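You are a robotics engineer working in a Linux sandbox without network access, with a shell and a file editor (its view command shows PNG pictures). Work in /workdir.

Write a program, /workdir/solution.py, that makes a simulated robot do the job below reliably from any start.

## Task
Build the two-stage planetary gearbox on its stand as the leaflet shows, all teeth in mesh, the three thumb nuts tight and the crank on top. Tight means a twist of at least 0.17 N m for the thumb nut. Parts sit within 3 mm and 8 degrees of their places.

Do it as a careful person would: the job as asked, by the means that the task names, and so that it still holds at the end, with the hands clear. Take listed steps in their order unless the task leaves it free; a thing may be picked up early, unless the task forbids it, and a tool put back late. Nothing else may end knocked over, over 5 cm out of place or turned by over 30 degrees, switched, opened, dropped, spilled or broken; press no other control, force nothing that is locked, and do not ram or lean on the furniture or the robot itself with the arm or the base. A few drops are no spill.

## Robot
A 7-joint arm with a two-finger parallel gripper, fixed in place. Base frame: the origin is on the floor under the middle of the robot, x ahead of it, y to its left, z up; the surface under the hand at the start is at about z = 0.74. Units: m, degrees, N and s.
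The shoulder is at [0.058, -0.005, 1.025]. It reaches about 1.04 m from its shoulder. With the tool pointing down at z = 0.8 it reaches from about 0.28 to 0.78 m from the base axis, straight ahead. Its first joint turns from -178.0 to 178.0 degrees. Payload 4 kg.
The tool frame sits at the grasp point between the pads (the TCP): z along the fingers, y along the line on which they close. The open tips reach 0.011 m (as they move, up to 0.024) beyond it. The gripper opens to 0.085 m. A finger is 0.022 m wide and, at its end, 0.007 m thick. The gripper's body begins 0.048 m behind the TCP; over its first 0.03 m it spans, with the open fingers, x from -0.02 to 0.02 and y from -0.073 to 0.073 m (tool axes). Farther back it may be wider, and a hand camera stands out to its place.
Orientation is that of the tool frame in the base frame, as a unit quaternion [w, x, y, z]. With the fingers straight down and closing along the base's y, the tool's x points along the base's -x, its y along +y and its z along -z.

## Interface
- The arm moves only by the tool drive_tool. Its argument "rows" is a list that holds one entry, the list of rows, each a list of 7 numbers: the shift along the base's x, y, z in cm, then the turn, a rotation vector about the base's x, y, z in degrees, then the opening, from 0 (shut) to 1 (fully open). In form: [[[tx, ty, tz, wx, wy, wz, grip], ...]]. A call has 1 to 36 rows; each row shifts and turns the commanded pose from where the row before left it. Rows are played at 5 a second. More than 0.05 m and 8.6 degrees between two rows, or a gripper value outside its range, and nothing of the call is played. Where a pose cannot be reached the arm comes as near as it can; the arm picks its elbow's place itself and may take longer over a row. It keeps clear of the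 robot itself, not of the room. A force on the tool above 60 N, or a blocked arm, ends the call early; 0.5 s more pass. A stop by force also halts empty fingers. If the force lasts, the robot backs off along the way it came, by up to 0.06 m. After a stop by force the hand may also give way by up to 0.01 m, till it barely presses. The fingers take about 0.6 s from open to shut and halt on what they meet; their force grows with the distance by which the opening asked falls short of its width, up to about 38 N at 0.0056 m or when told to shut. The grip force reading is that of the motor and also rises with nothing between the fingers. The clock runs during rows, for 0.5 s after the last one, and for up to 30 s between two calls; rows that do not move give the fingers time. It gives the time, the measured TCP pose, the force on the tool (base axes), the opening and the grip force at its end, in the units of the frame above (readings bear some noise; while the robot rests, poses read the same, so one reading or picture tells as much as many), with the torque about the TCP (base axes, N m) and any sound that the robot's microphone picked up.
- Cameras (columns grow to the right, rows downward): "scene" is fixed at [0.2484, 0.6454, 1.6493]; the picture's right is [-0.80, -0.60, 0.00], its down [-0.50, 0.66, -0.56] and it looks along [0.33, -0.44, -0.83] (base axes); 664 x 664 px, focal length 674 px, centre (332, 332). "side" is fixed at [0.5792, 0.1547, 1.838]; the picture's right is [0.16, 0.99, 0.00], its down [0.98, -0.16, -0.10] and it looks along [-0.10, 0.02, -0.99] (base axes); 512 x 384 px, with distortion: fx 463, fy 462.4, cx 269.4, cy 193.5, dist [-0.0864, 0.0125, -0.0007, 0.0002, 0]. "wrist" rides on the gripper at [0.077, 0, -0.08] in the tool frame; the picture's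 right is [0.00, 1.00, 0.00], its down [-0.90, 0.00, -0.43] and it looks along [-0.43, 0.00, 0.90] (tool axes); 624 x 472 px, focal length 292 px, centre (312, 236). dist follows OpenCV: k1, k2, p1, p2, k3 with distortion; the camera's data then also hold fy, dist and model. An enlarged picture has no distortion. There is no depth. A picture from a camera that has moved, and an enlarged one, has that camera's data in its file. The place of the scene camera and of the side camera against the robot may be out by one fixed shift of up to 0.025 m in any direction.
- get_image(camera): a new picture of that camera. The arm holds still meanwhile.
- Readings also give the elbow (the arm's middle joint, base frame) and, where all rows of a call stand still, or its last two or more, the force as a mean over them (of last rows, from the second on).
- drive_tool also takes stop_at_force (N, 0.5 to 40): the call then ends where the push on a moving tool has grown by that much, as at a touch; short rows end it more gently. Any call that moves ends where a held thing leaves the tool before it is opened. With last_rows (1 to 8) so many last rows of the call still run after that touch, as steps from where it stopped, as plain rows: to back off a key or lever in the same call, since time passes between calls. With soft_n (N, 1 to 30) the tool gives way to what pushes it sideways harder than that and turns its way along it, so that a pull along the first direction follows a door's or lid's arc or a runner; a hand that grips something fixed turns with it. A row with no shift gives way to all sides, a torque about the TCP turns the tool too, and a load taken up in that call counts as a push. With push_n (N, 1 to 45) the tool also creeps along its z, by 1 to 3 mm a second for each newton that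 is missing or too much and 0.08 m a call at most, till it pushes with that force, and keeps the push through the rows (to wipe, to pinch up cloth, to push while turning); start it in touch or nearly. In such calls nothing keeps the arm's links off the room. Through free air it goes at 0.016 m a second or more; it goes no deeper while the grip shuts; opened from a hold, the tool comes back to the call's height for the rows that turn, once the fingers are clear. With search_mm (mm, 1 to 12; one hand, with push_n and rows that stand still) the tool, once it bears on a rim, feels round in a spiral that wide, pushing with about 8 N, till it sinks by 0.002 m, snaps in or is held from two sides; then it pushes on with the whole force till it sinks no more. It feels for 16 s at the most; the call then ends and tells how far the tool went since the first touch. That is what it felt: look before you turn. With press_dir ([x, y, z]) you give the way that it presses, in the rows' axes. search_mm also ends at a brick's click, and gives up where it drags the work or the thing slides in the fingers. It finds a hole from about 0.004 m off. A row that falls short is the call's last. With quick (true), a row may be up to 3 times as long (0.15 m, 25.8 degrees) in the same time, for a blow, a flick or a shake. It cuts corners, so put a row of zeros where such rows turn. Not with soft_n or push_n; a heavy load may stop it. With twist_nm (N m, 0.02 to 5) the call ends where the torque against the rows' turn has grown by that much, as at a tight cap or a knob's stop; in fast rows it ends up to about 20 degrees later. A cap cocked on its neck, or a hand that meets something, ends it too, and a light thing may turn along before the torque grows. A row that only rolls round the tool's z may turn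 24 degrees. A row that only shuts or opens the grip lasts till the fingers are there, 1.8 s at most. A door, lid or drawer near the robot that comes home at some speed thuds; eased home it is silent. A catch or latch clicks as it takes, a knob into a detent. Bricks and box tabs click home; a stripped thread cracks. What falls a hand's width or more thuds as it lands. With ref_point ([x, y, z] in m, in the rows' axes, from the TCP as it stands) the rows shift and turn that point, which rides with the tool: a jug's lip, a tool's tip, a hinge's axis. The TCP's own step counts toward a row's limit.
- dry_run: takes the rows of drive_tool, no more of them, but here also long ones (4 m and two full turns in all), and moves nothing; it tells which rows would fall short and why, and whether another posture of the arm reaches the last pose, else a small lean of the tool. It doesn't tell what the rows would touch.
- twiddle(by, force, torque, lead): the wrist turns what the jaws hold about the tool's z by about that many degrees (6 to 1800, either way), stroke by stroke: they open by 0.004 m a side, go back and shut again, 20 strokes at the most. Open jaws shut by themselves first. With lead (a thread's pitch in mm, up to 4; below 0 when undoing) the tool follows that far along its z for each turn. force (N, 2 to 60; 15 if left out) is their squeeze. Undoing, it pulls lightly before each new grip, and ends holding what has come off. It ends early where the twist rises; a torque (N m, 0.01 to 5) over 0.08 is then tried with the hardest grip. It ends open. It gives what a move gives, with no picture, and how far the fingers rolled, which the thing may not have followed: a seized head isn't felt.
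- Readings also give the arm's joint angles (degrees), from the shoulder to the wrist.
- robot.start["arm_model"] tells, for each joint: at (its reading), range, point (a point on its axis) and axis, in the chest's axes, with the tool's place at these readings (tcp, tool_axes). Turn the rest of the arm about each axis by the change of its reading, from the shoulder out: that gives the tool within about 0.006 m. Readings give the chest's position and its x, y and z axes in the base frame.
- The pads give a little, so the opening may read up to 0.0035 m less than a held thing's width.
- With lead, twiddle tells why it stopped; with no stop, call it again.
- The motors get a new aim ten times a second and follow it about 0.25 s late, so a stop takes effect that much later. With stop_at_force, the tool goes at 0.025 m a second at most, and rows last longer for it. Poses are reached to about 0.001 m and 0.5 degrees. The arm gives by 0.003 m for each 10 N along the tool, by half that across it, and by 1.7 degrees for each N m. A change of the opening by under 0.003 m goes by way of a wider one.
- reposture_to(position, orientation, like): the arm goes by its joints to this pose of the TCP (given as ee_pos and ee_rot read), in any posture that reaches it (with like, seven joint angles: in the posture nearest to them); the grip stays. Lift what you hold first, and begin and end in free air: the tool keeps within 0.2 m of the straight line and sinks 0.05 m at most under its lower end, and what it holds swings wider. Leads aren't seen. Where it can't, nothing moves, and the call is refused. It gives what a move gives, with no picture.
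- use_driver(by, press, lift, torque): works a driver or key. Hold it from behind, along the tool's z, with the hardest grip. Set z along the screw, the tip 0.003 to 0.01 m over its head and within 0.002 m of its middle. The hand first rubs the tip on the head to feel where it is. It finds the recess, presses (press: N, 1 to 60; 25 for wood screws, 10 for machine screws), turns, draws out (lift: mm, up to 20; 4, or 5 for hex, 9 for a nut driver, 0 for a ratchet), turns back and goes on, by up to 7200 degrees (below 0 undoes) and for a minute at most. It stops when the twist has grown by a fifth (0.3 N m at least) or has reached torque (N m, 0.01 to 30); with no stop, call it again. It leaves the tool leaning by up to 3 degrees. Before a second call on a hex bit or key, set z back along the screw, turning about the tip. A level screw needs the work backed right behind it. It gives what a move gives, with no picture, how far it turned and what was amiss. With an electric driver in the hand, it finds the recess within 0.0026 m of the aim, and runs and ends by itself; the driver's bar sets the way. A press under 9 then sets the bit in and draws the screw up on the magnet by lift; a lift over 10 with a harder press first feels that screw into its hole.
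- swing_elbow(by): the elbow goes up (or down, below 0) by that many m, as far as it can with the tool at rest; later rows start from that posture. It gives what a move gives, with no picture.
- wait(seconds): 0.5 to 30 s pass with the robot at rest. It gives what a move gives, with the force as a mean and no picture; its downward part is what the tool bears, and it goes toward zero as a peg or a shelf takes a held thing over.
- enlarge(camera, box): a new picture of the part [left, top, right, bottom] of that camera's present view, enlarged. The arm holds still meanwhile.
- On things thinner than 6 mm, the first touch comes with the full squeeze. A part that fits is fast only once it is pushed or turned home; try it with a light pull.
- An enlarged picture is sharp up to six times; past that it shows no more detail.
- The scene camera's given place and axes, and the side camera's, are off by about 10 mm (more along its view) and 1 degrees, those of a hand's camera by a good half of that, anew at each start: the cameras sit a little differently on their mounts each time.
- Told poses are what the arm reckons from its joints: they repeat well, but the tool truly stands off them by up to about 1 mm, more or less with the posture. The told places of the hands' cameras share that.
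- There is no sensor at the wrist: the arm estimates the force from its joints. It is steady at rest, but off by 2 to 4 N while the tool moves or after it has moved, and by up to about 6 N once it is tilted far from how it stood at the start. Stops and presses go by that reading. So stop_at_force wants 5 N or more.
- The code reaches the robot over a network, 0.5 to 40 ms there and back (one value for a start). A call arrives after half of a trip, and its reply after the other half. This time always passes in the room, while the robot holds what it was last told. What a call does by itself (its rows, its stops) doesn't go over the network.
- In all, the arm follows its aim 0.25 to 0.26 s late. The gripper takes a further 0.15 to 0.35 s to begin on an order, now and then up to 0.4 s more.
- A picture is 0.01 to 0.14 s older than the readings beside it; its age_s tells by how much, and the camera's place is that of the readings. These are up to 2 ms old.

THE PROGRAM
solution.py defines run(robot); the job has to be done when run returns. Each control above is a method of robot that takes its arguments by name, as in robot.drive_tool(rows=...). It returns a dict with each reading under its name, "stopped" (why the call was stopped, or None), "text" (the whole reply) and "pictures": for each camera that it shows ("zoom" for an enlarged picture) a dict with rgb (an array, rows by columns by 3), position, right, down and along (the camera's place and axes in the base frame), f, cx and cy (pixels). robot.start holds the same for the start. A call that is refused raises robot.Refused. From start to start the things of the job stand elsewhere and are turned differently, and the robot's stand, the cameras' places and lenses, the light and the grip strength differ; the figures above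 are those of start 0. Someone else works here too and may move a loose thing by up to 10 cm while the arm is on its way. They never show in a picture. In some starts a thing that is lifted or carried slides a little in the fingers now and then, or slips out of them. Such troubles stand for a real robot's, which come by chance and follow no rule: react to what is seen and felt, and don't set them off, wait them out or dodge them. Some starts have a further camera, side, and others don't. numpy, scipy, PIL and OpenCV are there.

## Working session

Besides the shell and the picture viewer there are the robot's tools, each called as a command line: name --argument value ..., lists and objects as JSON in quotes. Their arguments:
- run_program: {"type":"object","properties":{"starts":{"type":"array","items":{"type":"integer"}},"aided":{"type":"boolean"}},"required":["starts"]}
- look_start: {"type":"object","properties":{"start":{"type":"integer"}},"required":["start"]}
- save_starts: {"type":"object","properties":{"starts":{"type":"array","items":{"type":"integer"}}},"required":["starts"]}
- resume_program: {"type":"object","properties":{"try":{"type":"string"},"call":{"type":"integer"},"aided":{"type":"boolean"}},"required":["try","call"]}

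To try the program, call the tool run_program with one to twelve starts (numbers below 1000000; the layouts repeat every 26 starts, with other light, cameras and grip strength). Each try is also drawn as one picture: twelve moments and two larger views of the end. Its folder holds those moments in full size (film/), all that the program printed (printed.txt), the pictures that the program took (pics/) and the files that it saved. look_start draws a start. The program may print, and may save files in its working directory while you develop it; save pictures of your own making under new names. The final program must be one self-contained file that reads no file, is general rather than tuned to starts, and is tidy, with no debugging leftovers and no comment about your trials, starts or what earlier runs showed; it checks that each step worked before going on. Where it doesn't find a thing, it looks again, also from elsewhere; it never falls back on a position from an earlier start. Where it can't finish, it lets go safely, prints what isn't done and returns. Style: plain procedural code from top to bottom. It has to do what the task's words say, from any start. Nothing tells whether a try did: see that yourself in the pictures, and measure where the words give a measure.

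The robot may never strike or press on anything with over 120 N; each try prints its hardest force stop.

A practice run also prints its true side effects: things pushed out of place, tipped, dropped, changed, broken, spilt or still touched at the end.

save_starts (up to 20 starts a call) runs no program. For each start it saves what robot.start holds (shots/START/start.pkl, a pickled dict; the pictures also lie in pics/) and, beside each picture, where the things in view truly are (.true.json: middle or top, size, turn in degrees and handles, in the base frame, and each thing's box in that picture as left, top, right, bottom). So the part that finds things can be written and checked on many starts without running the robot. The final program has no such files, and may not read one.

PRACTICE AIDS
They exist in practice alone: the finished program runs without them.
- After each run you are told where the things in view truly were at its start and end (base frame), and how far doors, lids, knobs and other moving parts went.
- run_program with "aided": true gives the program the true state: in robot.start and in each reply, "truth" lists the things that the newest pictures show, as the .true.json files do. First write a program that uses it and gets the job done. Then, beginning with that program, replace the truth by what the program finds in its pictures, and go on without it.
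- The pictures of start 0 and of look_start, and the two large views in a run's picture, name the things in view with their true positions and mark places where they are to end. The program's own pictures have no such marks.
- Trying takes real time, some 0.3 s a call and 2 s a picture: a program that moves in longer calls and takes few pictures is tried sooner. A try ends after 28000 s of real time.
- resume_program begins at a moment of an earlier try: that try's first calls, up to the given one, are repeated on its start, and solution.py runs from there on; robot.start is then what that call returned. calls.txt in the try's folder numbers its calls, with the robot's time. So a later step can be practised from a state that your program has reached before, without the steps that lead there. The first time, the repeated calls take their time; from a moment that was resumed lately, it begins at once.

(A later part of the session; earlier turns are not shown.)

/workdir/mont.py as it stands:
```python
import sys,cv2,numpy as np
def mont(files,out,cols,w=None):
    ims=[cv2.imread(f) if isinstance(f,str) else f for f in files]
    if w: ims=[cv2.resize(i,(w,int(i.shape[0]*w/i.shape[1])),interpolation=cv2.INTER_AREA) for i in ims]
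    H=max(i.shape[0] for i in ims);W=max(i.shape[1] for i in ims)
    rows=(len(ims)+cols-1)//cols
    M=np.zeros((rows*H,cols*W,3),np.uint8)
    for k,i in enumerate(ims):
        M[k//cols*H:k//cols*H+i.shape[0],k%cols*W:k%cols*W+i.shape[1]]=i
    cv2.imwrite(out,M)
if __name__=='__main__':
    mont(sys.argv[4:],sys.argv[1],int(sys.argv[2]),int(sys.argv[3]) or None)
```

run_program --starts '[0]'

```text
start 0: the program ran to its end; ended at 158 s after 139 calls; force stops 0; side effects: none; picture: runs/004_start0/film.png
truly, at the start (base frame, m): planet gear middle [0.752, 0.423, 0.75], turned 27.0 degrees; planet gear middle [0.648, 0.568, 0.75], turned -42.0 degrees; planet gear middle [0.715, 0.522, 0.75], turned -15.0 degrees; planet carrier middle [0.41, 0.347, 0.752], turned -123.0 degrees; sun gear middle [0.583, 0.486, 0.755], turned 174.0 degrees; ring gear middle [0.602, 0.372, 0.745], turned -99.0 degrees; planet gear middle [0.677, -0.183, 0.75], turned 79.0 degrees; planet gear middle [0.521, -0.264, 0.75], turned 128.0 degrees; planet gear middle [0.712, -0.111, 0.75], turned 61.0 degrees; planet carrier middle [0.449, -0.048, 0.752], turned 11.0 degrees; sun gear middle [0.38, -0.152, 0.755], turned 46.0 degrees; ring gear middle [0.588, -0.044, 0.745], turned -87.0 degrees; spacer middle [0.485, 0.291, 0.75], turned 9.0 degrees; spacer middle [0.492, 0.377, 0.75], turned 100.0 degrees; spacer middle [0.594, 0.057, 0.75], turned 35.0 degrees; crank middle [0.446, 0.513, 0.757], turned -155.0 degrees
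truly, at the end (base frame, m): planet gear middle [0.752, 0.423, 0.75], turned 27.0 degrees; planet gear middle [0.648, 0.568, 0.75], turned -42.0 degrees; planet gear middle [0.715, 0.522, 0.75], turned -15.0 degrees; planet carrier middle [0.41, 0.347, 0.752], turned -123.0 degrees; sun gear middle [0.583, 0.486, 0.755], turned 174.0 degrees; ring gear middle [0.602, 0.372, 0.745], turned -99.0 degrees; planet gear middle [0.677, -0.183, 0.75], turned 79.0 degrees; planet gear middle [0.521, -0.264, 0.75], turned 128.0 degrees; planet gear middle [0.712, -0.111, 0.75], turned 61.0 degrees; planet carrier middle [0.449, -0.048, 0.752], turned 11.0 degrees; sun gear middle [0.38, -0.152, 0.755], turned 46.0 degrees; ring gear middle [0.588, -0.044, 0.745], turned -87.0 degrees; spacer middle [0.485, 0.291, 0.75], turned 9.0 degrees; spacer middle [0.492, 0.377, 0.75], turned 100.0 degrees; spacer middle [0.594, 0.057, 0.75], turned 35.0 degrees; crank middle [0.446, 0.513, 0.757], turned -155.0 degrees
 j [-34.2, 21.5, -11.5, 118.3, 6.9, 40.7, 88.5] [0.184, -0.0912, 1.4171] [340.0, -150.0]
go [ 0.3837 -0.1546  0.8455] err mm [ 0.045  -0.217  -0.5885] deg [-0.1585  0.3258 -0.4089] F [1.1, -1.9, 1.1] w 0.0848 t 139.4 []
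go [ 0.3871 -0.158   0.8215] err mm [ 0.2899 -0.834   0.623 ] deg [-0.0392 -0.1076  0.2686] F [1.2, 0.0, 1.3] w 0.0848 t 141.7 []
   j [-13.3, 28.1, 17.2, 120.5, -14.7, 33.2, 1.3] [0.253, -0.051, 1.3951] [230.0, -260.0]
go [ 0.4437 -0.1294  0.8611] err mm [ 0.9   0.   -0.05] deg [-0.0127 -0.4725 -0.0419] F [1.0, -1.6, 1.2] w 0.0848 t 144.0 []
go [ 0.5 -0.1  0.9] err mm [-0.3  0.9 -1. ] deg [-0.081   0.081  -0.1621] F [0.9, -1.1, 1.9] w 0.0848 t 146.7 []
   j [-24.9, 29.6, -17.8, 97.9, 10.9, 54.3, 92.8] [0.2439, -0.092, 1.3921] [340.0, -130.0]
[0.4997, -0.0992, 0.8992] [0.0, 0.708, 0.706, -0.001] [ 0.4994 -0.0216  0.9789] [ 1.     -0.001  -0.0018] [0.7, -1.6, 2.2]
[0.4997, -0.0992, 0.8991] [0.0, 0.708, 0.706, -0.001] [ 0.4994 -0.0216  0.9789] [ 1.     -0.0011 -0.0019] [0.5, -1.3, 2.3]
[0.4996, -0.0992, 0.8991] [0.0, 0.705, 0.71, -0.001] [ 0.4985 -0.0218  0.9787] [ 1.      0.0076 -0.0021] [0.6, -1.7, 1.9]
[0.4996, -0.0991, 0.8991] [0.0, 0.705, 0.71, -0.001] [ 0.4985 -0.0217  0.9786] [ 1.      0.0076 -0.0021] [0.4, -1.4, 1.8]
[0.5005, -0.099, 0.8995] [0.0, 0.705, 0.71, -0.001] [ 0.4994 -0.0217  0.9787] [ 1.      0.008  -0.0025] [1.8, -1.7, 1.7]
[0.5005, -0.0991, 0.8998] [0.0, 0.705, 0.71, -0.001] [ 0.4994 -0.0218  0.979 ] [ 1.      0.0079 -0.0018] [1.8, -1.5, 1.5]
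[0.5005, -0.0991, 0.8997] [0.0, 0.705, 0.71, -0.001] [2.1, -1.5, 1.5]
[0.5005, -0.0991, 0.8997] [0.0, 0.705, 0.71, -0.001] [2.4, -1.3, 1.5]
[0.5005, -0.0991, 0.8997] [0.0, 0.705, 0.71, -0.001] [2.4, -1.2, 1.7]
[0.5005, -0.0991, 0.8997] [0.0, 0.705, 0.71, -0.001] [2.8, -1.4, 1.6]
[0.5005, -0.0991, 0.8997] [0.0, 0.705, 0.71, -0.001] [2.6, -1.5, 1.5]
[0.5005, -0.0991, 0.8997] [0.0, 0.705, 0.71, -0.001] [2.6, -1.7, 1.3]
[0.5005, -0.0991, 0.8997] [0.0, 0.705, 0.71, -0.001] [2.5, -1.7, 1.6]
[0.5005, -0.0991, 0.8997] [0.0, 0.705, 0.71, -0.001] [2.6, -1.6, 1.5]
[0.4991, -0.099, 0.8996] [0.0, 0.708, 0.707, -0.001] [2.1, -1.6, 1.5]
{'stopped': None, 'text': 'would fall short: row 1 (row 1: joint 4 at its end (1 is at the shoulder); short by 0.124 m and 0.0 degrees; no clear posture reaches the last pose from here)', 'would fall short': 'row 1 (row 1: joint 4 at its end (1 is at the shoulder); short by 0.124 m and 0.0 degrees; no clear posture reaches the last pose from here)', 'pictures': {}}
```

```bash
cd /workdir; head -40 runs/004*/printed.txt | cut -c1-170; tail -20 runs/004*/printed.txt; cd runs/004*; python3 ../../mont.py ../../tmp/a.png 3 0 g?.png; python3 ../../mont.py ../../tmp/b.png 3 0 planet[012].png sun[012].png nut[012].png spacer[012].png; python3 ../../mont.py ../../tmp/c.png 3 0 carrier[012].png crank[012].png ring[012].png
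```

```text
nut [ 0.4597 -0.1343  0.75  ]
go [0.6002 0.175  0.9309] err mm [0.1096 0.3    0.3924] deg [0.     0.     0.1146] F [1.1, -0.3, 1.7] w 0.0851 t 2.1 []
   j [-3.3, 47.9, -45.6, 68.1, 33.0, 76.6, 140.4] [0.3679, -0.025, 1.3099] [360.0, -40.0]
go [0.6039 0.1633 0.902 ] err mm [-0.1478  0.0036  0.3013] deg [ 0.0392  0.1077 -0.2403] F [0.9, -1.2, 2.3] w 0.0851 t 4.3 []
   j [-0.9, 46.8, -35.6, 71.0, 26.7, 70.3, 105.0] [0.3638, -0.011, 1.3149] [330.0, -80.0]
go [0.59   0.1568 0.902 ] err mm [ 0.2    -0.6924  0.3013] deg [-0.      0.1621  0.1621] F [2.6, -1.5, 0.2] w 0.0851 t 6.6 []
   j [3.6, 42.3, -23.8, 75.1, 17.2, 66.2, 61.3] [0.341, 0.012, 1.338] [280.0, -140.0]
go [0.59   0.1527 0.985 ] err mm [-0.1     0.1293 -0.0765] deg [-0.      0.1621  0.1621] F [1.5, 0.2, 3.6] w 0.0851 t 8.2 []
   j [3.4, 38.1, -24.8, 66.8, 15.3, 78.2, 63.5] [0.318, 0.0091, 1.357] [280.0, -130.0]
go [0.59   0.2273 0.9125] err mm [-0.2     1.3276  0.0656] deg [ 0.0127 -0.369  -0.1671] F [0.2, 0.1, 0.0] w 0.0851 t 9.9 []
   j [28.8, 53.9, -13.9, 52.3, 30.7, 91.3, 47.2] [0.36, 0.1589, 1.2741] [260.0, -140.0]
go [0.59   0.1321 0.9085] err mm [-0.4    -0.8996 -0.0799] deg [-0.1435 -0.1876  0.1314] F [1.6, -0.4, 2.4] w 0.0851 t 12.1 []
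   j [-17.1, 43.0, -35.7, 81.5, 4.7, 57.7, 77.8] [0.3299, -0.0901, 1.3349] [290.0, -140.0]
go [0.5678 0.1528 0.9358] err mm [ 0.3322  0.6322 -0.2137] deg [-0.1059 -0.0439 -0.0776] F [2.3, -0.2, 1.6] w 0.0851 t 14.4 []
   j [8.6, 36.0, -14.0, 77.8, 9.0, 67.2, 21.3] [0.3041, 0.0308, 1.3659] [240.0, -190.0]
go [0.5604 0.175  0.9456] err mm [ 0.2188 -0.5     0.0537] deg [ 0.2292 -0.1146 -0.2292] F [1.8, 0.0, 1.8] w 0.0851 t 16.6 []
   j [17.2, 34.5, -3.1, 77.4, 1.8, 68.0, -20.6] [0.289, 0.065, 1.372] [200.0, -230.0]
go [0.5678 0.1972 0.9358] err mm [-0.2678  0.2678  0.0863] deg [0.0439 0.1059 0.3332] F [1.3, -1.3, 0.8] w 0.0851 t 18.7 []
   j [25.5, 36.9, 7.9, 75.0, -5.1, 68.6, -62.0] [0.2909, 0.104, 1.3608] [150.0, -280.0]
go [0.59   0.1932 0.902 ] err mm [-0.3     0.0924 -0.4987] deg [-0.      0.1621 -0.1621] F [2.2, -1.1, 3.2] w 0.0851 t 20.8 []
   j [29.8, 41.9, 18.8, 73.5, -13.6, 66.9, -100.2] [0.3078, 0.1361, 1.336] [100.0, -320.0]
go [0.59   0.1227 0.9125] err mm [ 0.4     0.1724 -0.0344] deg [-0.0918 -0.0966  0.0616] F [4.0, -0.7, 1.6] w 0.0851 t 22.6 []
   j [3.2, 38.2, 7.0, 82.9, -32.8, 64.2, -71.7] [0.321, 0.0091, 1.3549] [120.0, -320.0]
go [0.59   0.2179 0.9085] err mm [-0.9    -0.4004  0.0201] deg [ 0.1156 -0.1879 -0.1315] F [2.6, 0.0, 3.4] w 0.0851 t 24.7 []
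   j [42.4, 50.8, 25.8, 59.2, -1.5, 81.2, -113.7] [0.3061, 0.217, 1.289] [80.0, -320.0]
go [0.6029 0.1879 0.902 ] err mm [ 0.3253 -0.0747  0.7013] deg [ 0.0439 -0.1059 -0.0776] F [1.8, 0.8, 0.4] w 0.0851 t 27.1 []
   j [33.2, 44.1, 27.9, 71.2, -20.3, 69.3, -140.0] [0.31, 0.1562, 1.325] [50.0, -360.0]
go [0.5688 0.1919 0.9185] err mm [ 0.2    -0.3667  0.2333] deg [-0.2139 -0.1413  0.0978] F [2.7, 0.3, 1.1] w 0.0851 t 29.6 []
go [0.5344 0.1959 0.9342] err mm [-0.1     0.2667 -0.1333] deg [-0.0987 -0.1286  0.0605] F [2.4, -1.1, 2.1] w 0.0851 t 32.1 []
go [0.5  0.2  0.95] err mm [0.7 0.5 0.9] deg [-0.081   0.081  -0.1621] F [3.2, -0.3, 2.0] w 0.0851 t 35.0 []
   j [7.0, 31.5, -27.8, 86.0, 15.4, 66.4, 52.5] [0.2761, 0.0199, 1.385] [290.0, -160.0]
go [0.5  0.2  0.95] err mm [ 0.3 -0.3 -0.9] deg [-0.1936  0.1679  0.178 ] F [1.7, -1.5, 2.5] w 0.0168 t 37.2 []
   j [13.8, 29.8, -16.5, 86.6, 9.0, 65.2, 13.2] [0.2631, 0.044, 1.3912] [250.0, -210.0]
go [0.5  0.2  0.95] err mm [ 0.3 -0.9  0.7] deg [ 0.124  -0.2994 -0.0282] F [2.1, -0.6, 0.5] w 0.0848 t 40.6 []
   j [-0.3, 34.0, -40.1, 86.5, 23.0, 67.7, 91.3] [0.2921, -0.0079, 1.3758] [340.0, -120.0]
go [0.446 0.513 0.9  ] err mm [-1.   0.5 -0.2] deg [-0.1058  0.0438 -0.0282] F [1.5, -1.3, 3.8] w 0.0848 t 43.3 []
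   j [41.6, 56.7, -33.1, 48.9, 27.5, 80.5, 68.7] [0.3259, 0.2271, 1.2589] [270.0, -110.0]
go [0.4995 0.4595 0.835 ] err mm [0.9401 0.1599 0.4061] deg [ 0.1315  0.3175 -0.0282] F [2.3, -1.0, 3.2] w 0.0848 t 44.9 []
   j [33.5, 59.4, -32.3, 56.0, 28.7, 71.5, 73.6] [0.364, 0.1939, 1.242] [280.0, -110.0]
go [0.443  0.516  0.8129] err mm [-0.0258  0.1258  0.0393] deg [ 0.2117 -0.0877 -0.0282] F [1.7, -1.5, 0.9] w 0.0848 t 46.4 []
   j [-13.3, 28.1, 17.2, 120.5, -14.7, 33.2, 1.3] [0.253, -0.051, 1.3951] [230.0, -260.0]
go [ 0.4437 -0.1294  0.8611] err mm [ 0.9   0.   -0.05] deg [-0.0127 -0.4725 -0.0419] F [1.0, -1.6, 1.2] w 0.0848 t 144.0 []
go [ 0.5 -0.1  0.9] err mm [-0.3  0.9 -1. ] deg [-0.081   0.081  -0.1621] F [0.9, -1.1, 1.9] w 0.0848 t 146.7 []
   j [-24.9, 29.6, -17.8, 97.9, 10.9, 54.3, 92.8] [0.2439, -0.092, 1.3921] [340.0, -130.0]
[0.4997, -0.0992, 0.8992] [0.0, 0.708, 0.706, -0.001] [ 0.4994 -0.0216  0.9789] [ 1.     -0.001  -0.0018] [0.7, -1.6, 2.2]
[0.4997, -0.0992, 0.8991] [0.0, 0.708, 0.706, -0.001] [ 0.4994 -0.0216  0.9789] [ 1.     -0.0011 -0.0019] [0.5, -1.3, 2.3]
[0.4996, -0.0992, 0.8991] [0.0, 0.705, 0.71, -0.001] [ 0.4985 -0.0218  0.9787] [ 1.      0.0076 -0.0021] [0.6, -1.7, 1.9]
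[0.4996, -0.0991, 0.8991] [0.0, 0.705, 0.71, -0.001] [ 0.4985 -0.0217  0.9786] [ 1.      0.0076 -0.0021] [0.4, -1.4, 1.8]
[0.5005, -0.099, 0.8995] [0.0, 0.705, 0.71, -0.001] [ 0.4994 -0.0217  0.9787] [ 1.      0.008  -0.0025] [1.8, -1.7, 1.7]
[0.5005, -0.0991, 0.8998] [0.0, 0.705, 0.71, -0.001] [ 0.4994 -0.0218  0.979 ] [ 1.      0.0079 -0.0018] [1.8, -1.5, 1.5]
[0.5005, -0.0991, 0.8997] [0.0, 0.705, 0.71, -0.001] [2.1, -1.5, 1.5]
[0.5005, -0.0991, 0.8997] [0.0, 0.705, 0.71, -0.001] [2.4, -1.3, 1.5]
[0.5005, -0.0991, 0.8997] [0.0, 0.705, 0.71, -0.001] [2.4, -1.2, 1.7]
[0.5005, -0.0991, 0.8997] [0.0, 0.705, 0.71, -0.001] [2.8, -1.4, 1.6]
[0.5005, -0.0991, 0.8997] [0.0, 0.705, 0.71, -0.001] [2.6, -1.5, 1.5]
[0.5005, -0.0991, 0.8997] [0.0, 0.705, 0.71, -0.001] [2.6, -1.7, 1.3]
[0.5005, -0.0991, 0.8997] [0.0, 0.705, 0.71, -0.001] [2.5, -1.7, 1.6]
[0.5005, -0.0991, 0.8997] [0.0, 0.705, 0.71, -0.001] [2.6, -1.6, 1.5]
[0.4991, -0.099, 0.8996] [0.0, 0.708, 0.707, -0.001] [2.1, -1.6, 1.5]
{'stopped': None, 'text': 'would fall short: row 1 (row 1: joint 4 at its end (1 is at the shoulder); short by 0.124 m and 0.0 degrees; no clear posture reaches the last pose from here)', 'would fall short': 'row 1 (row 1: joint 4 at its end (1 is at the shoulder); short by 0.124 m and 0.0 degrees; no clear posture reaches the last pose from here)', 'pictures': {}}
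```

View /workdir/tmp/a.png

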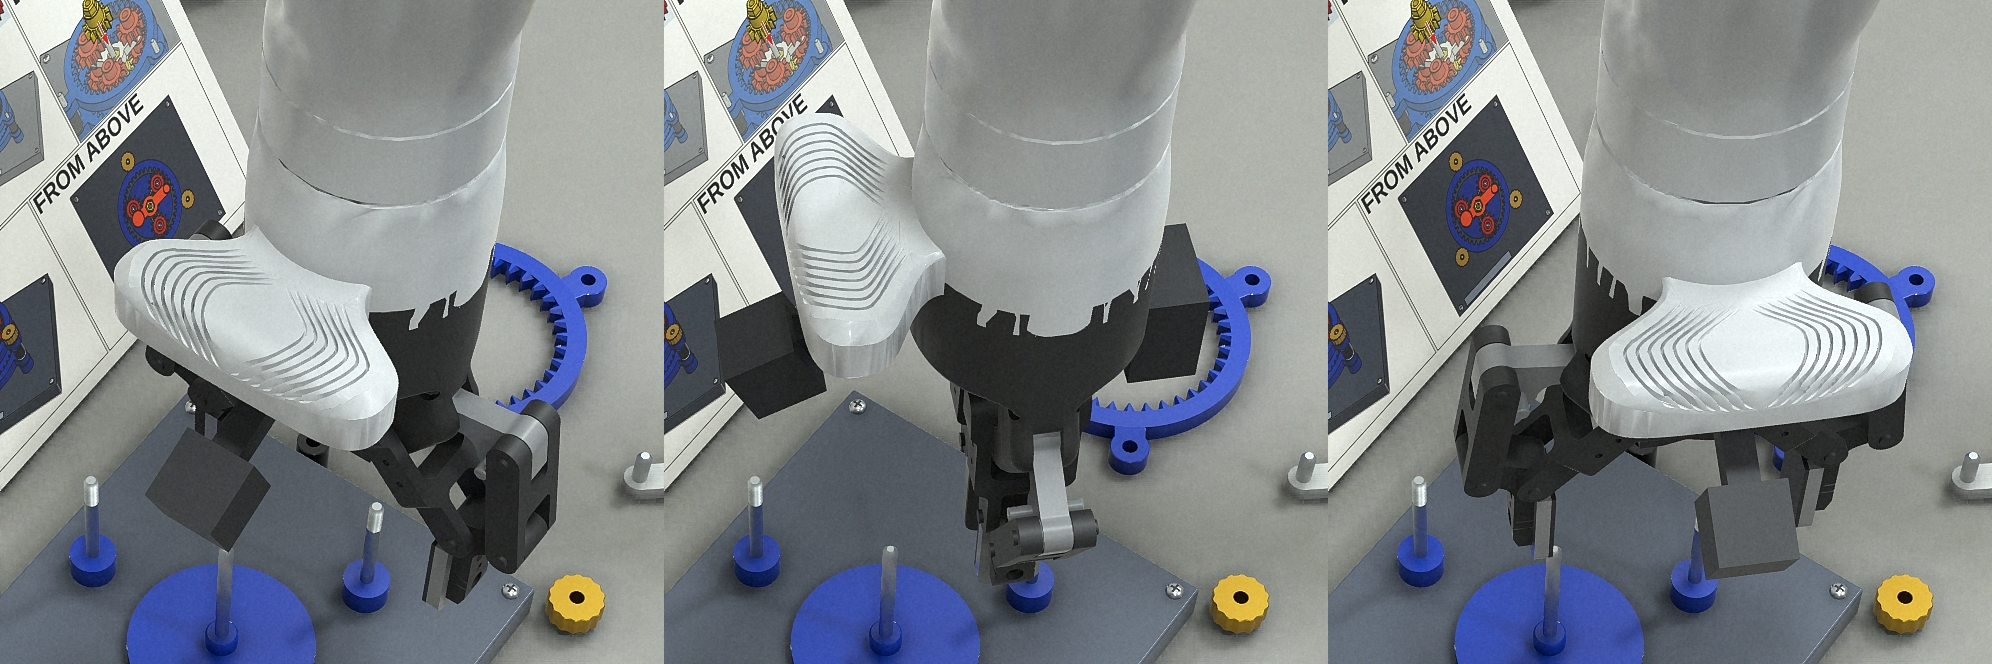

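View /workdir/tmp/b.png

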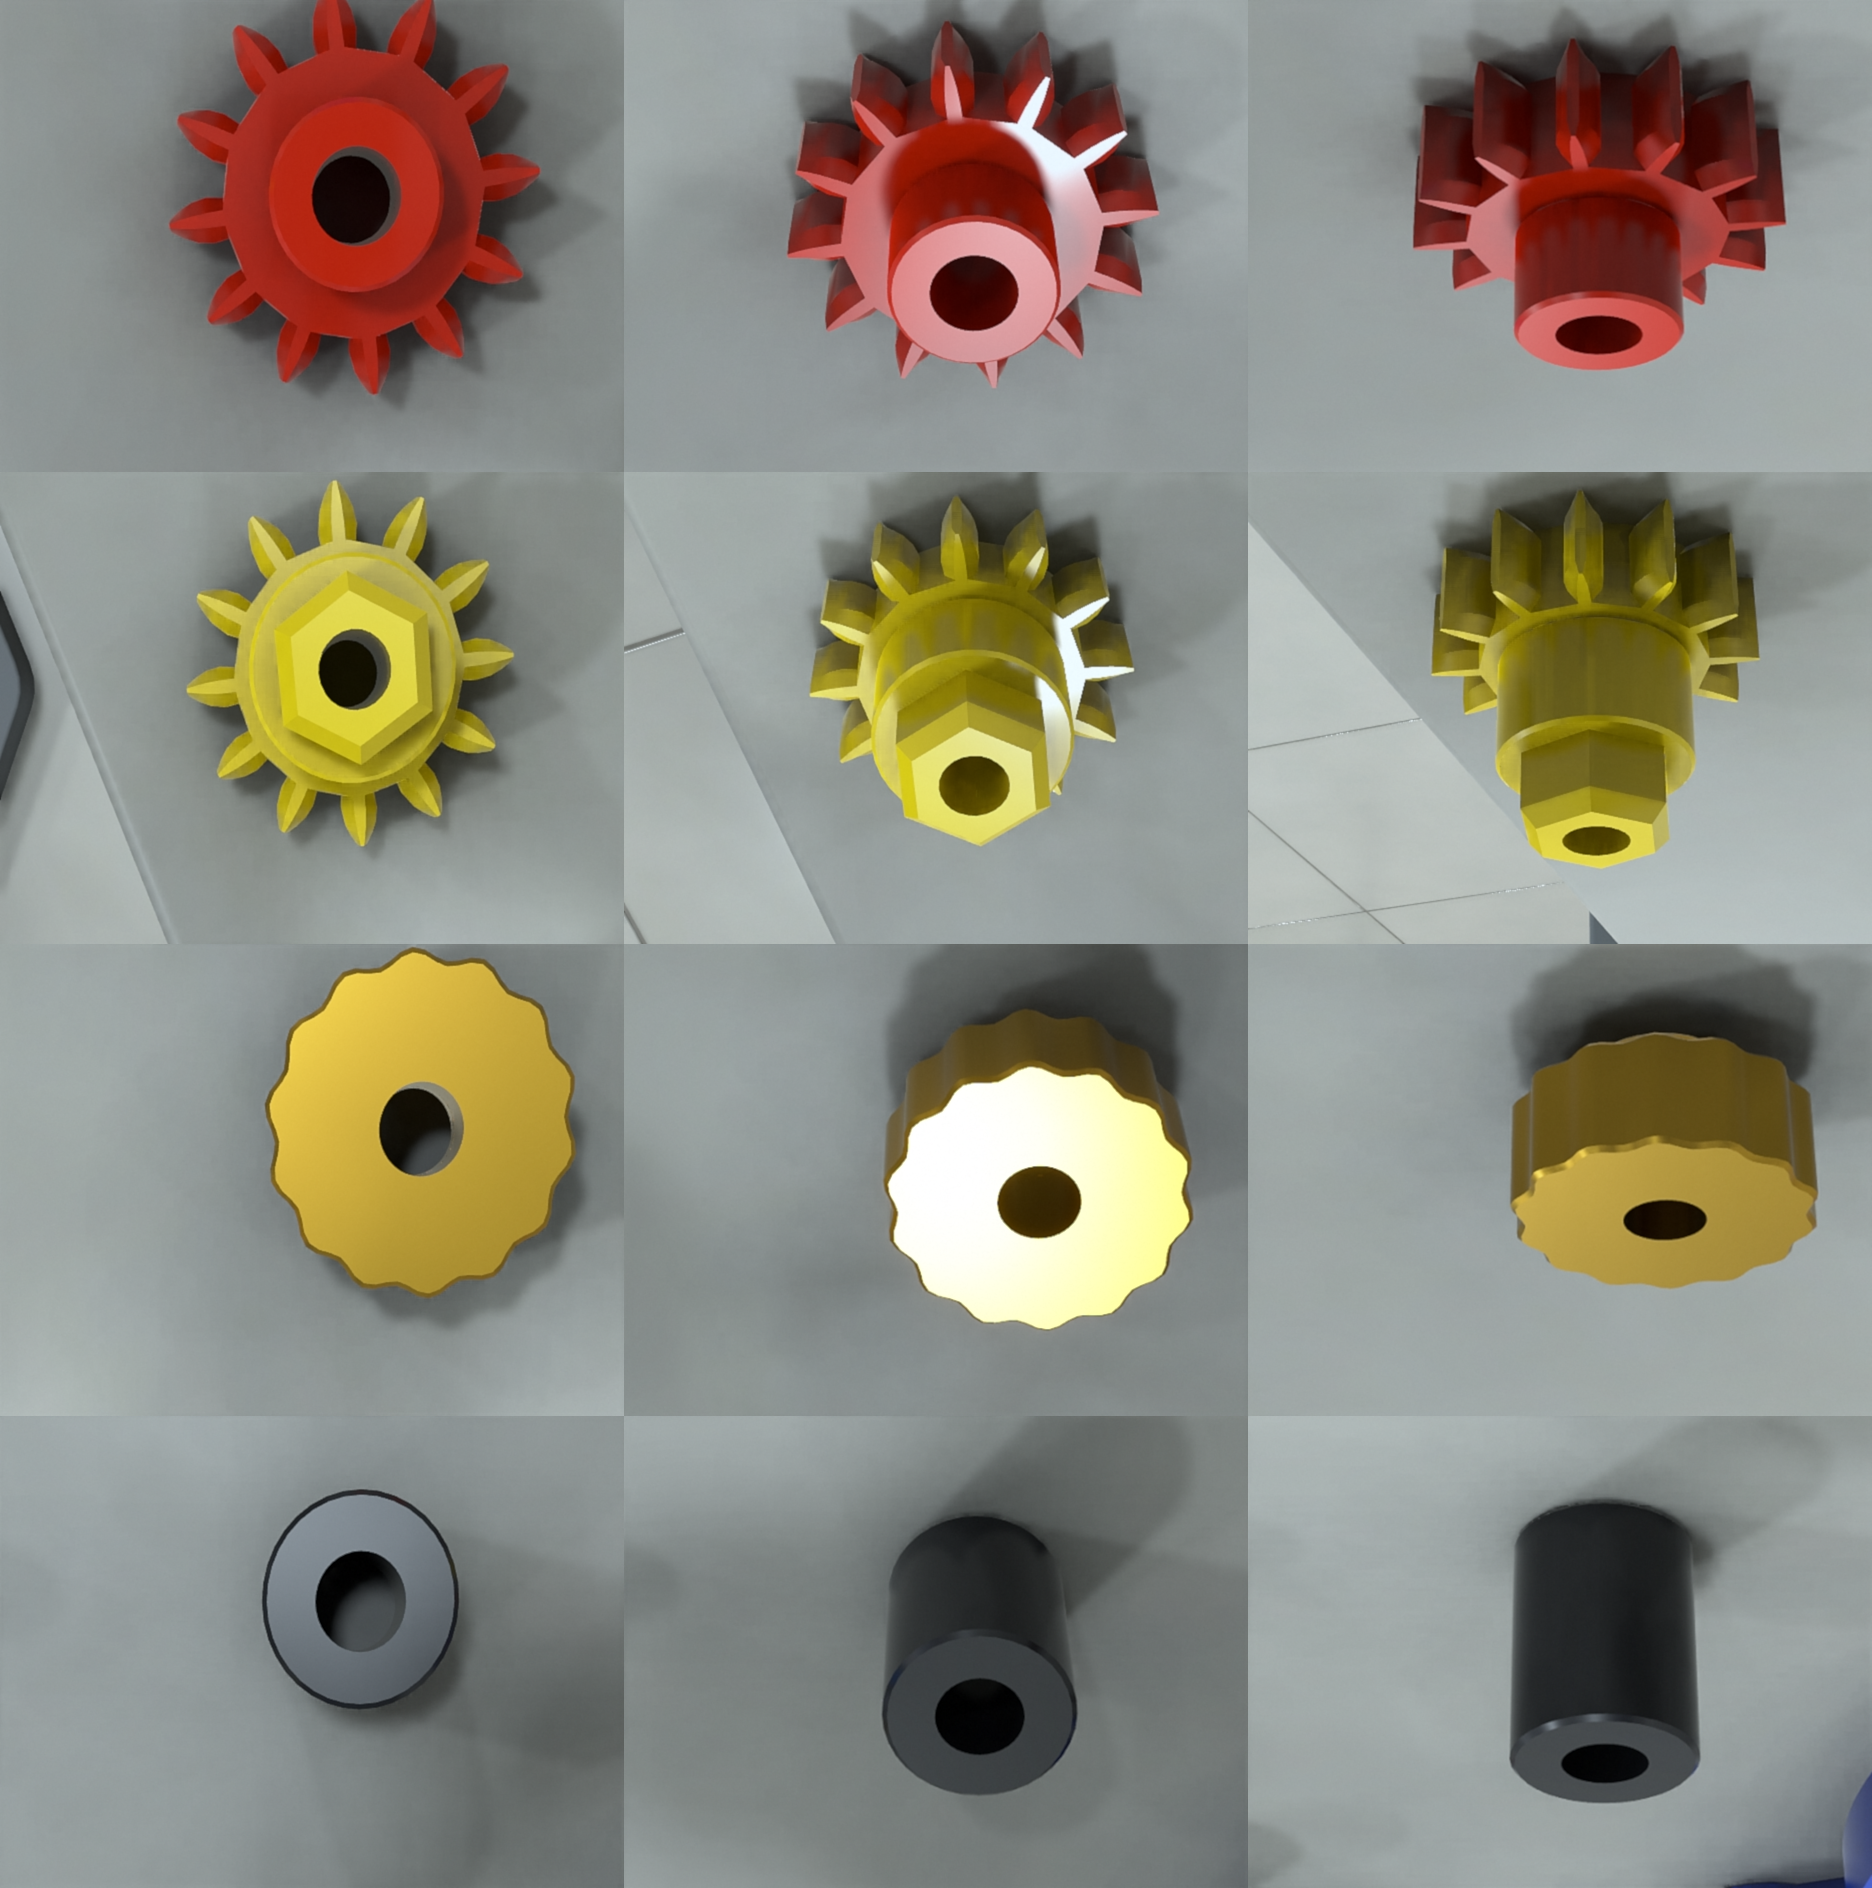

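View /workdir/tmp/c.png

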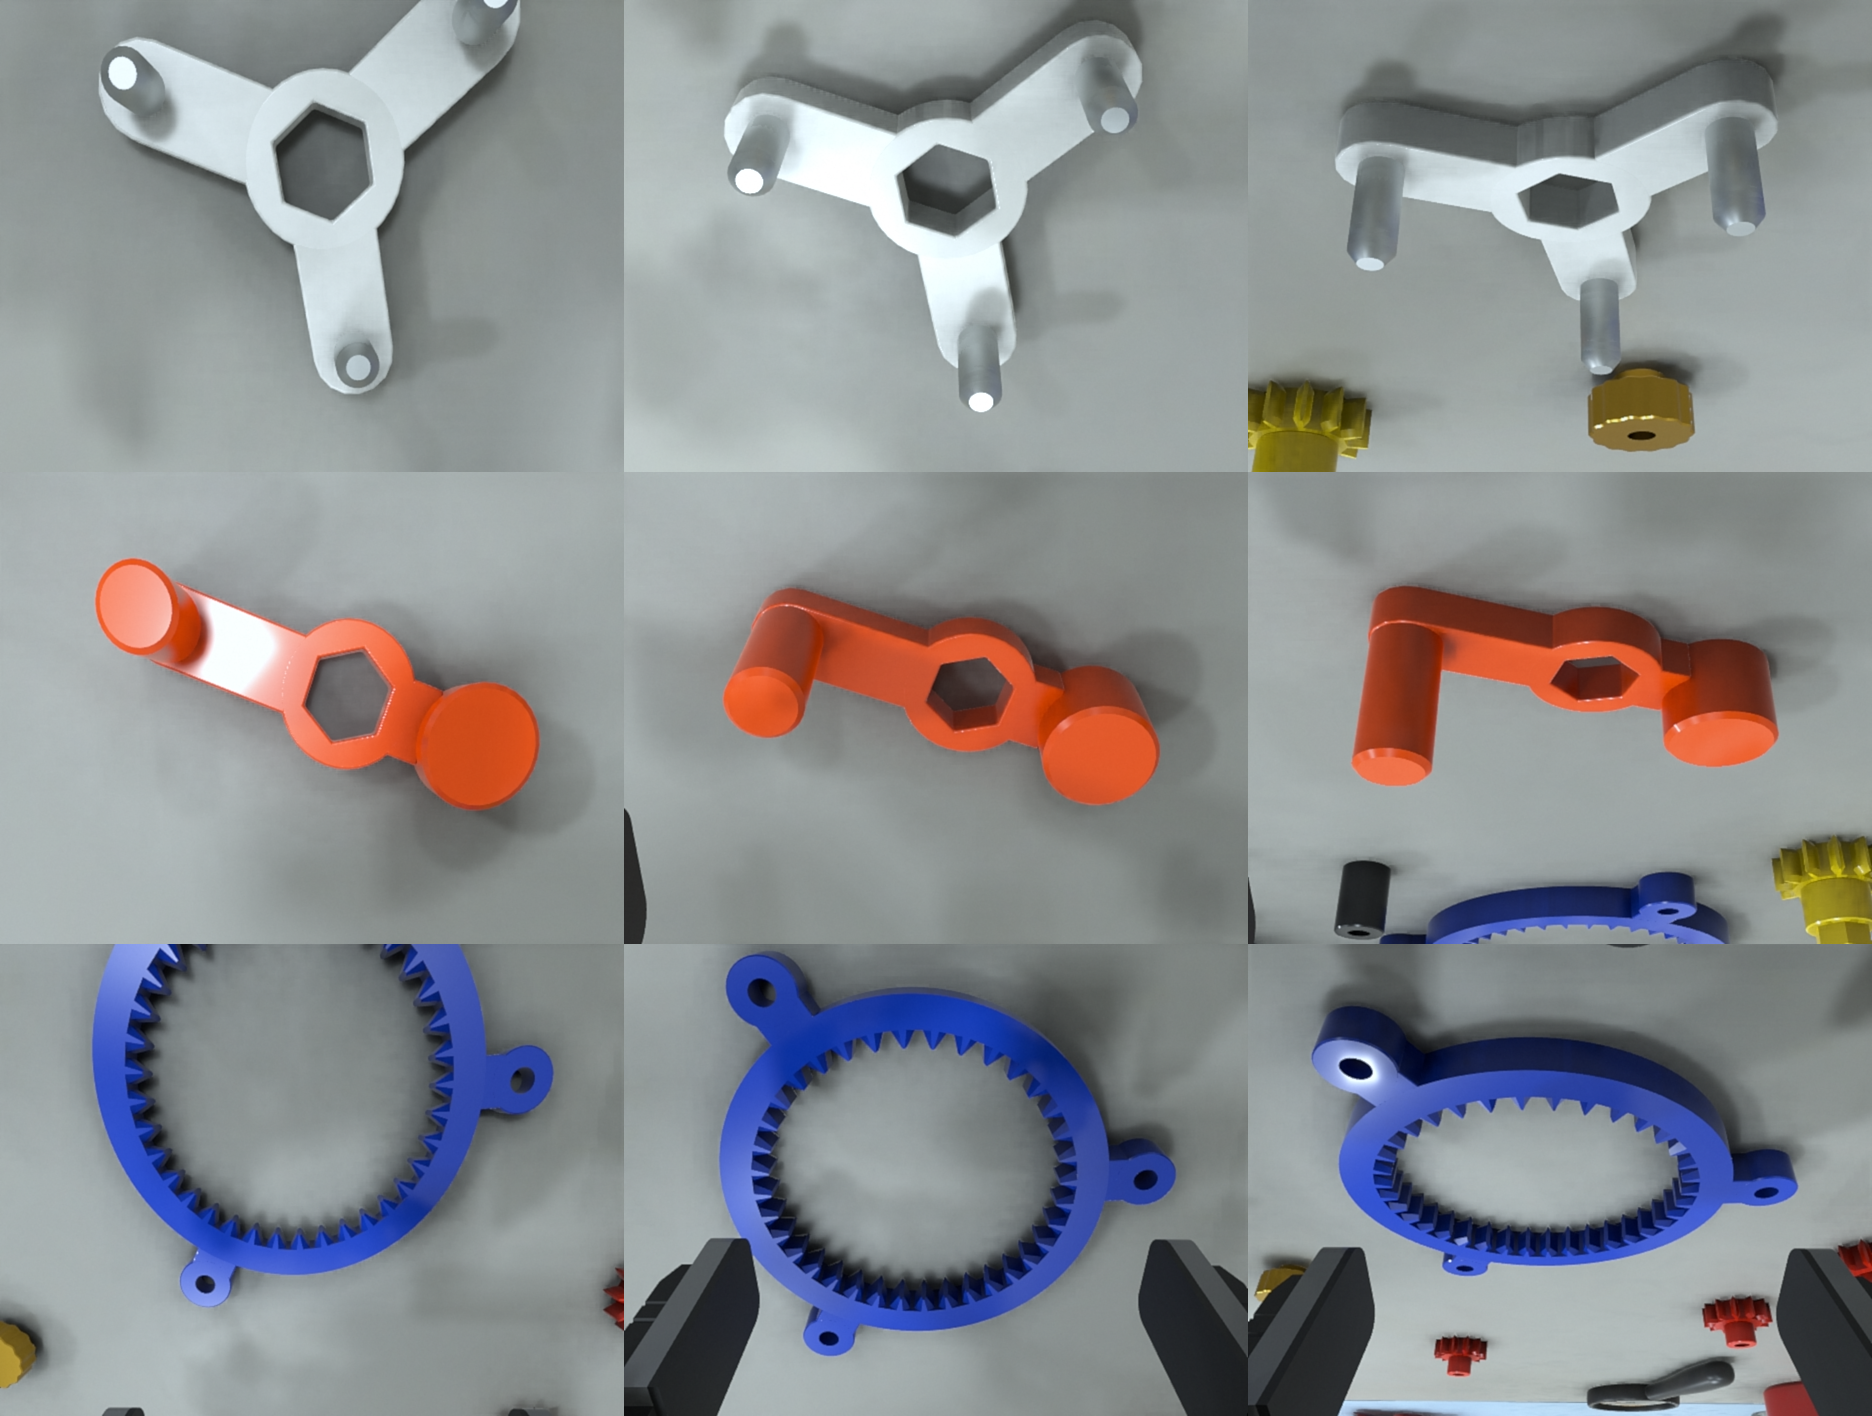

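```bash
cd /workdir/runs/004_start0; python3 ../../mont.py ../../tmp/a.png 2 0 cal0.png cal2.png cal4.png cal10.png
```

```text
(no output)
```

View /workdir/tmp/a.png

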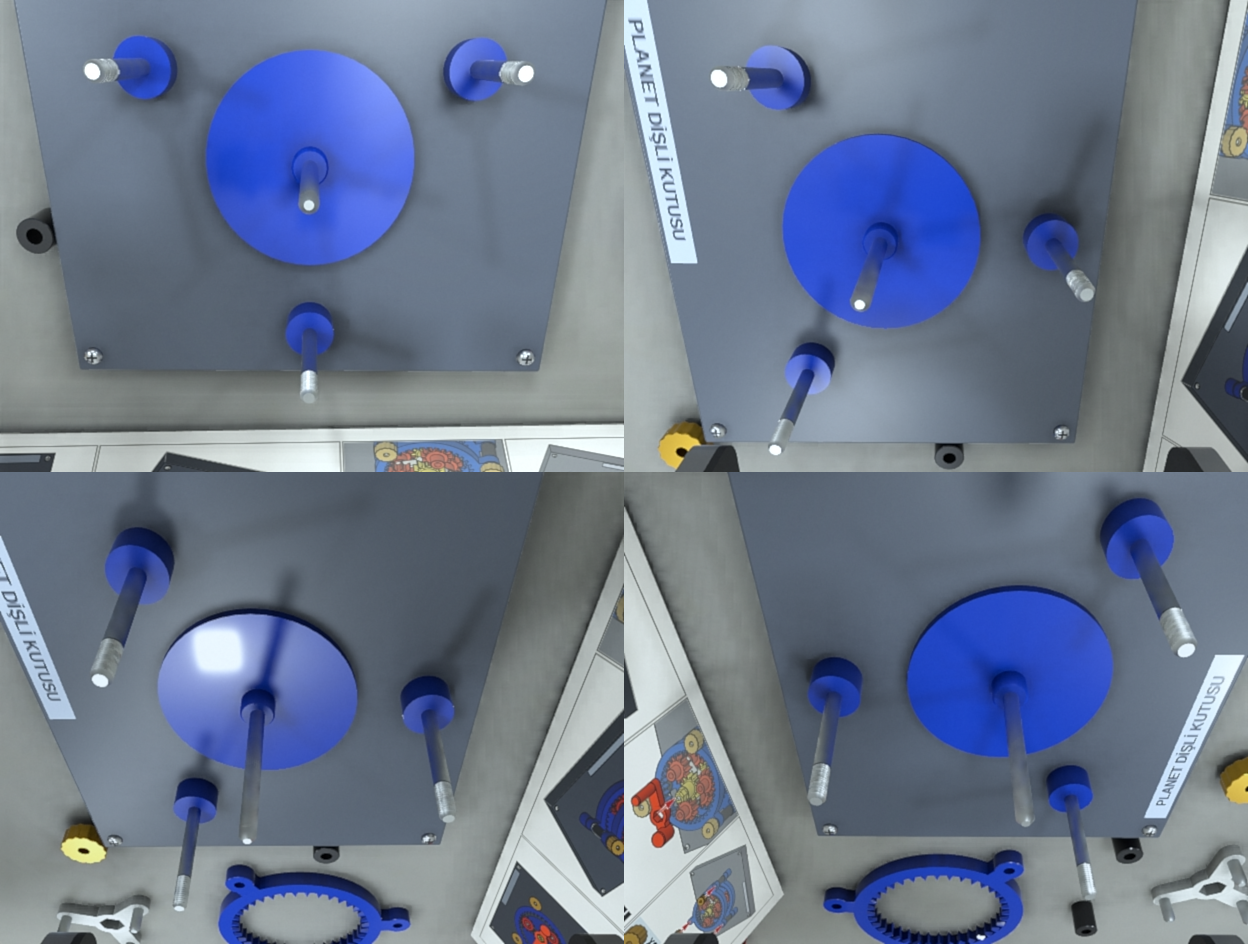

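```bash
cd /workdir; cat > t1.py <<'E'
import numpy as np,pickle
from scipy.optimize import least_squares
from scipy.spatial.transform import Rotation as Ro
np.set_printoptions(precision=4,suppress=True,linewidth=200)
D='runs/004_start0/'
obs={'cal0':((0,0),dict(tF=(309,397),bF=(310,326),tM=(92,71),bM=(141,66),tP=(526,73),bP=(479,68),ax=(309,204),sFM=(92,356),sFP=(526,357),cFM=(80,369))),
'cal2':((624,0),dict(tF=(1086,293),bF=(1051,243),tP=(719,77),bP=(775,77),tM=(775,449),bM=(808,373),ax=(860,304),sNM=(717,431),sFM=(1062,432),cFM=(1075,442))),
'cal4':((0,472),dict(tP=(100,680),bP=(137,575),tM=(179,906),bM=(195,804),tF=(448,817),bF=(427,712),ax=(247,841),sNM=(115,839),sFM=(430,839),cFM=(441,844))),
'cal10':((624,472),dict(tM=(1186,650),bM=(1139,550),tP=(1090,895),bP=(1070,792),tF=(816,800),bF=(834,692),ax=(1026,821),sFP=(829,830)))}
names=sorted({k for o in obs.values() for k in o[1]})
pics={k:pickle.load(open(D+k+'.pkl','rb')) for k in obs}
def res(x):
    dR=Ro.from_rotvec(x[:3]).as_matrix();out=[]
    for k,(o,d) in obs.items():
        p=pics[k];R=np.array([p['right'],p['down'],p['along']]).T;c=p['position']+R@x[3:6];R=R@dR
        for n,uv in d.items():
            q=R.T@(x[6+3*names.index(n):][:3]-c)
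            out+=[p['cx']+p['f']*q[0]/q[2]-(uv[0]-o[0]+.5),p['cy']+p['f']*q[1]/q[2]-(uv[1]-o[1]+.5)]
    return np.array(out)
s=least_squares(res,np.r_[np.zeros(6),np.tile([0.59,0.17,0.77],len(names))])
print(np.degrees(s.x[:3]),s.x[3:6]*1000,np.std(s.fun))
X=s.x[6:].reshape(-1,3)
for n,p in zip(names,X):print(n,p,(p-X[names.index('ax')])*1000)
E
python3 t1.py
```

```text
[ -8.9225 -50.4982 188.8131] [-2.0924e+07 -1.1449e+08  2.8687e+08] 24.673818485431863
ax [-62570.3099   6514.6344 192022.7001] [0. 0. 0.]
bF [ 46083.2957 -18321.765  -20544.9191] [ 1.0865e+08 -2.4836e+07 -2.1257e+08]
bM [-87291.7524 -44100.2161 -40601.9365] [-2.4721e+07 -5.0615e+07 -2.3262e+08]
bP [-49901.806   80710.516  -51648.2522] [ 1.2669e+07  7.4196e+07 -2.4367e+08]
cFM [  22630.1269 -101832.3838  -80191.8441] [ 8.5200e+07 -1.0835e+08 -2.7221e+08]
sFM [ 19871.2852 -97779.4154 -75483.8796] [ 8.2442e+07 -1.0429e+08 -2.6751e+08]
sFP [ 63237.      65448.0877 -61398.385 ] [ 1.2581e+08  5.8933e+07 -2.5342e+08]
sNM [-111201.77    -53584.8994  -50191.556 ] [-4.8631e+07 -6.0100e+07 -2.4221e+08]
tF [ 91983.0542 -36876.022  127951.6636] [ 1.5455e+08 -4.3391e+07 -6.4071e+07]
tM [-143747.0297  -71417.1646   76646.7983] [-8.1177e+07 -7.7932e+07 -1.1538e+08]
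tP [-79795.3107 120785.4918  41964.6651] [-1.7225e+07  1.1427e+08 -1.5006e+08]
```

```bash
cd /workdir; sed -i 's/    return np.array(out)/    return np.r_[out,x[:3]\/0.02,x[3:6]\/0.01]/' t1.py; echo "print(s.fun.round(1)); print(pics['cal4'])" >> t1.py; python3 t1.py
```

```text
[-0.6621  0.2604 -0.2768] [-3.9622 -1.575   6.1973] 0.8019371974642946
ax [0.564  0.1708 0.8325] [0. 0. 0.]
bF [0.6313 0.171  0.7695] [ 67.2494   0.1556 -62.9497]
bM [0.5307 0.1127 0.7713] [-33.3387 -58.1181 -61.1873]
bP [0.5301 0.2292 0.7704] [-33.8759  58.3304 -62.115 ]
cFM [0.6559 0.0676 0.7608] [  91.9365 -103.2703  -71.7294]
sFM [0.6485 0.0747 0.7624] [ 84.4523 -96.1562 -70.0421]
sFP [0.6471 0.2672 0.7635] [ 83.0962  96.3688 -69.0324]
sNM [0.4802 0.0723 0.7604] [-83.7646 -98.5143 -72.0653]
tF [0.6318 0.1714 0.8236] [67.8132  0.5706 -8.8954]
tM [0.5304 0.1121 0.8238] [-33.5652 -58.7862  -8.6869]
tP [0.5301 0.2297 0.8236] [-33.9515  58.8135  -8.865 ]
[ 0.6 -1.3 -0.9  2.8 -0.4 -0.7  1.7 -0.4  1.1 -0.1 -1.4 -0.9 -0.1  0.1  0.1 -0.2  0.   0.2  0.1 -0.2  0.8  0.6 -0.4  0.1 -0.5  0.7 -0.  -0.1  0.8 -0.4  0.1 -1.5 -0.5  1.   0.4 -0.   0.7  0.2  0.5
  0.1 -0.2  0.3  0.5 -0.7  0.3  0.  -0.1  3.1  0.2  0.1 -0.6 -1.2 -0.3 -1.2 -0.5  0.1 -0.6 -0.1 -0.3  0.  -0.   0.4 -0.2 -1.2 -1.6 -1.2 -0.3  1.6 -0.   0.   1.4 -0.  -0.7  0.5  0.2 -0.1 -0.6  0.2
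 -0.2 -0.4 -0.2  0.6]
{'position': array([0.5888, 0.3325, 0.9521]), 'right': array([ 1.    , -0.0017,  0.0073]), 'down': array([-0.0066, -0.6364,  0.7713]), 'along': array([ 0.0034, -0.7713, -0.6364]), 'f': 589.8, 'cx': 315.0, 'cy': 338.0, 'age_s': 0.04, 'ee_pos': [0.5898, 0.2286, 0.9126], 'ee_rot': [0.155, 0.692, 0.689, -0.151], 'joints': [28.8, 53.9, -13.9, 52.3, 30.7, 91.3, 47.2], 'width': 0.0851}
```

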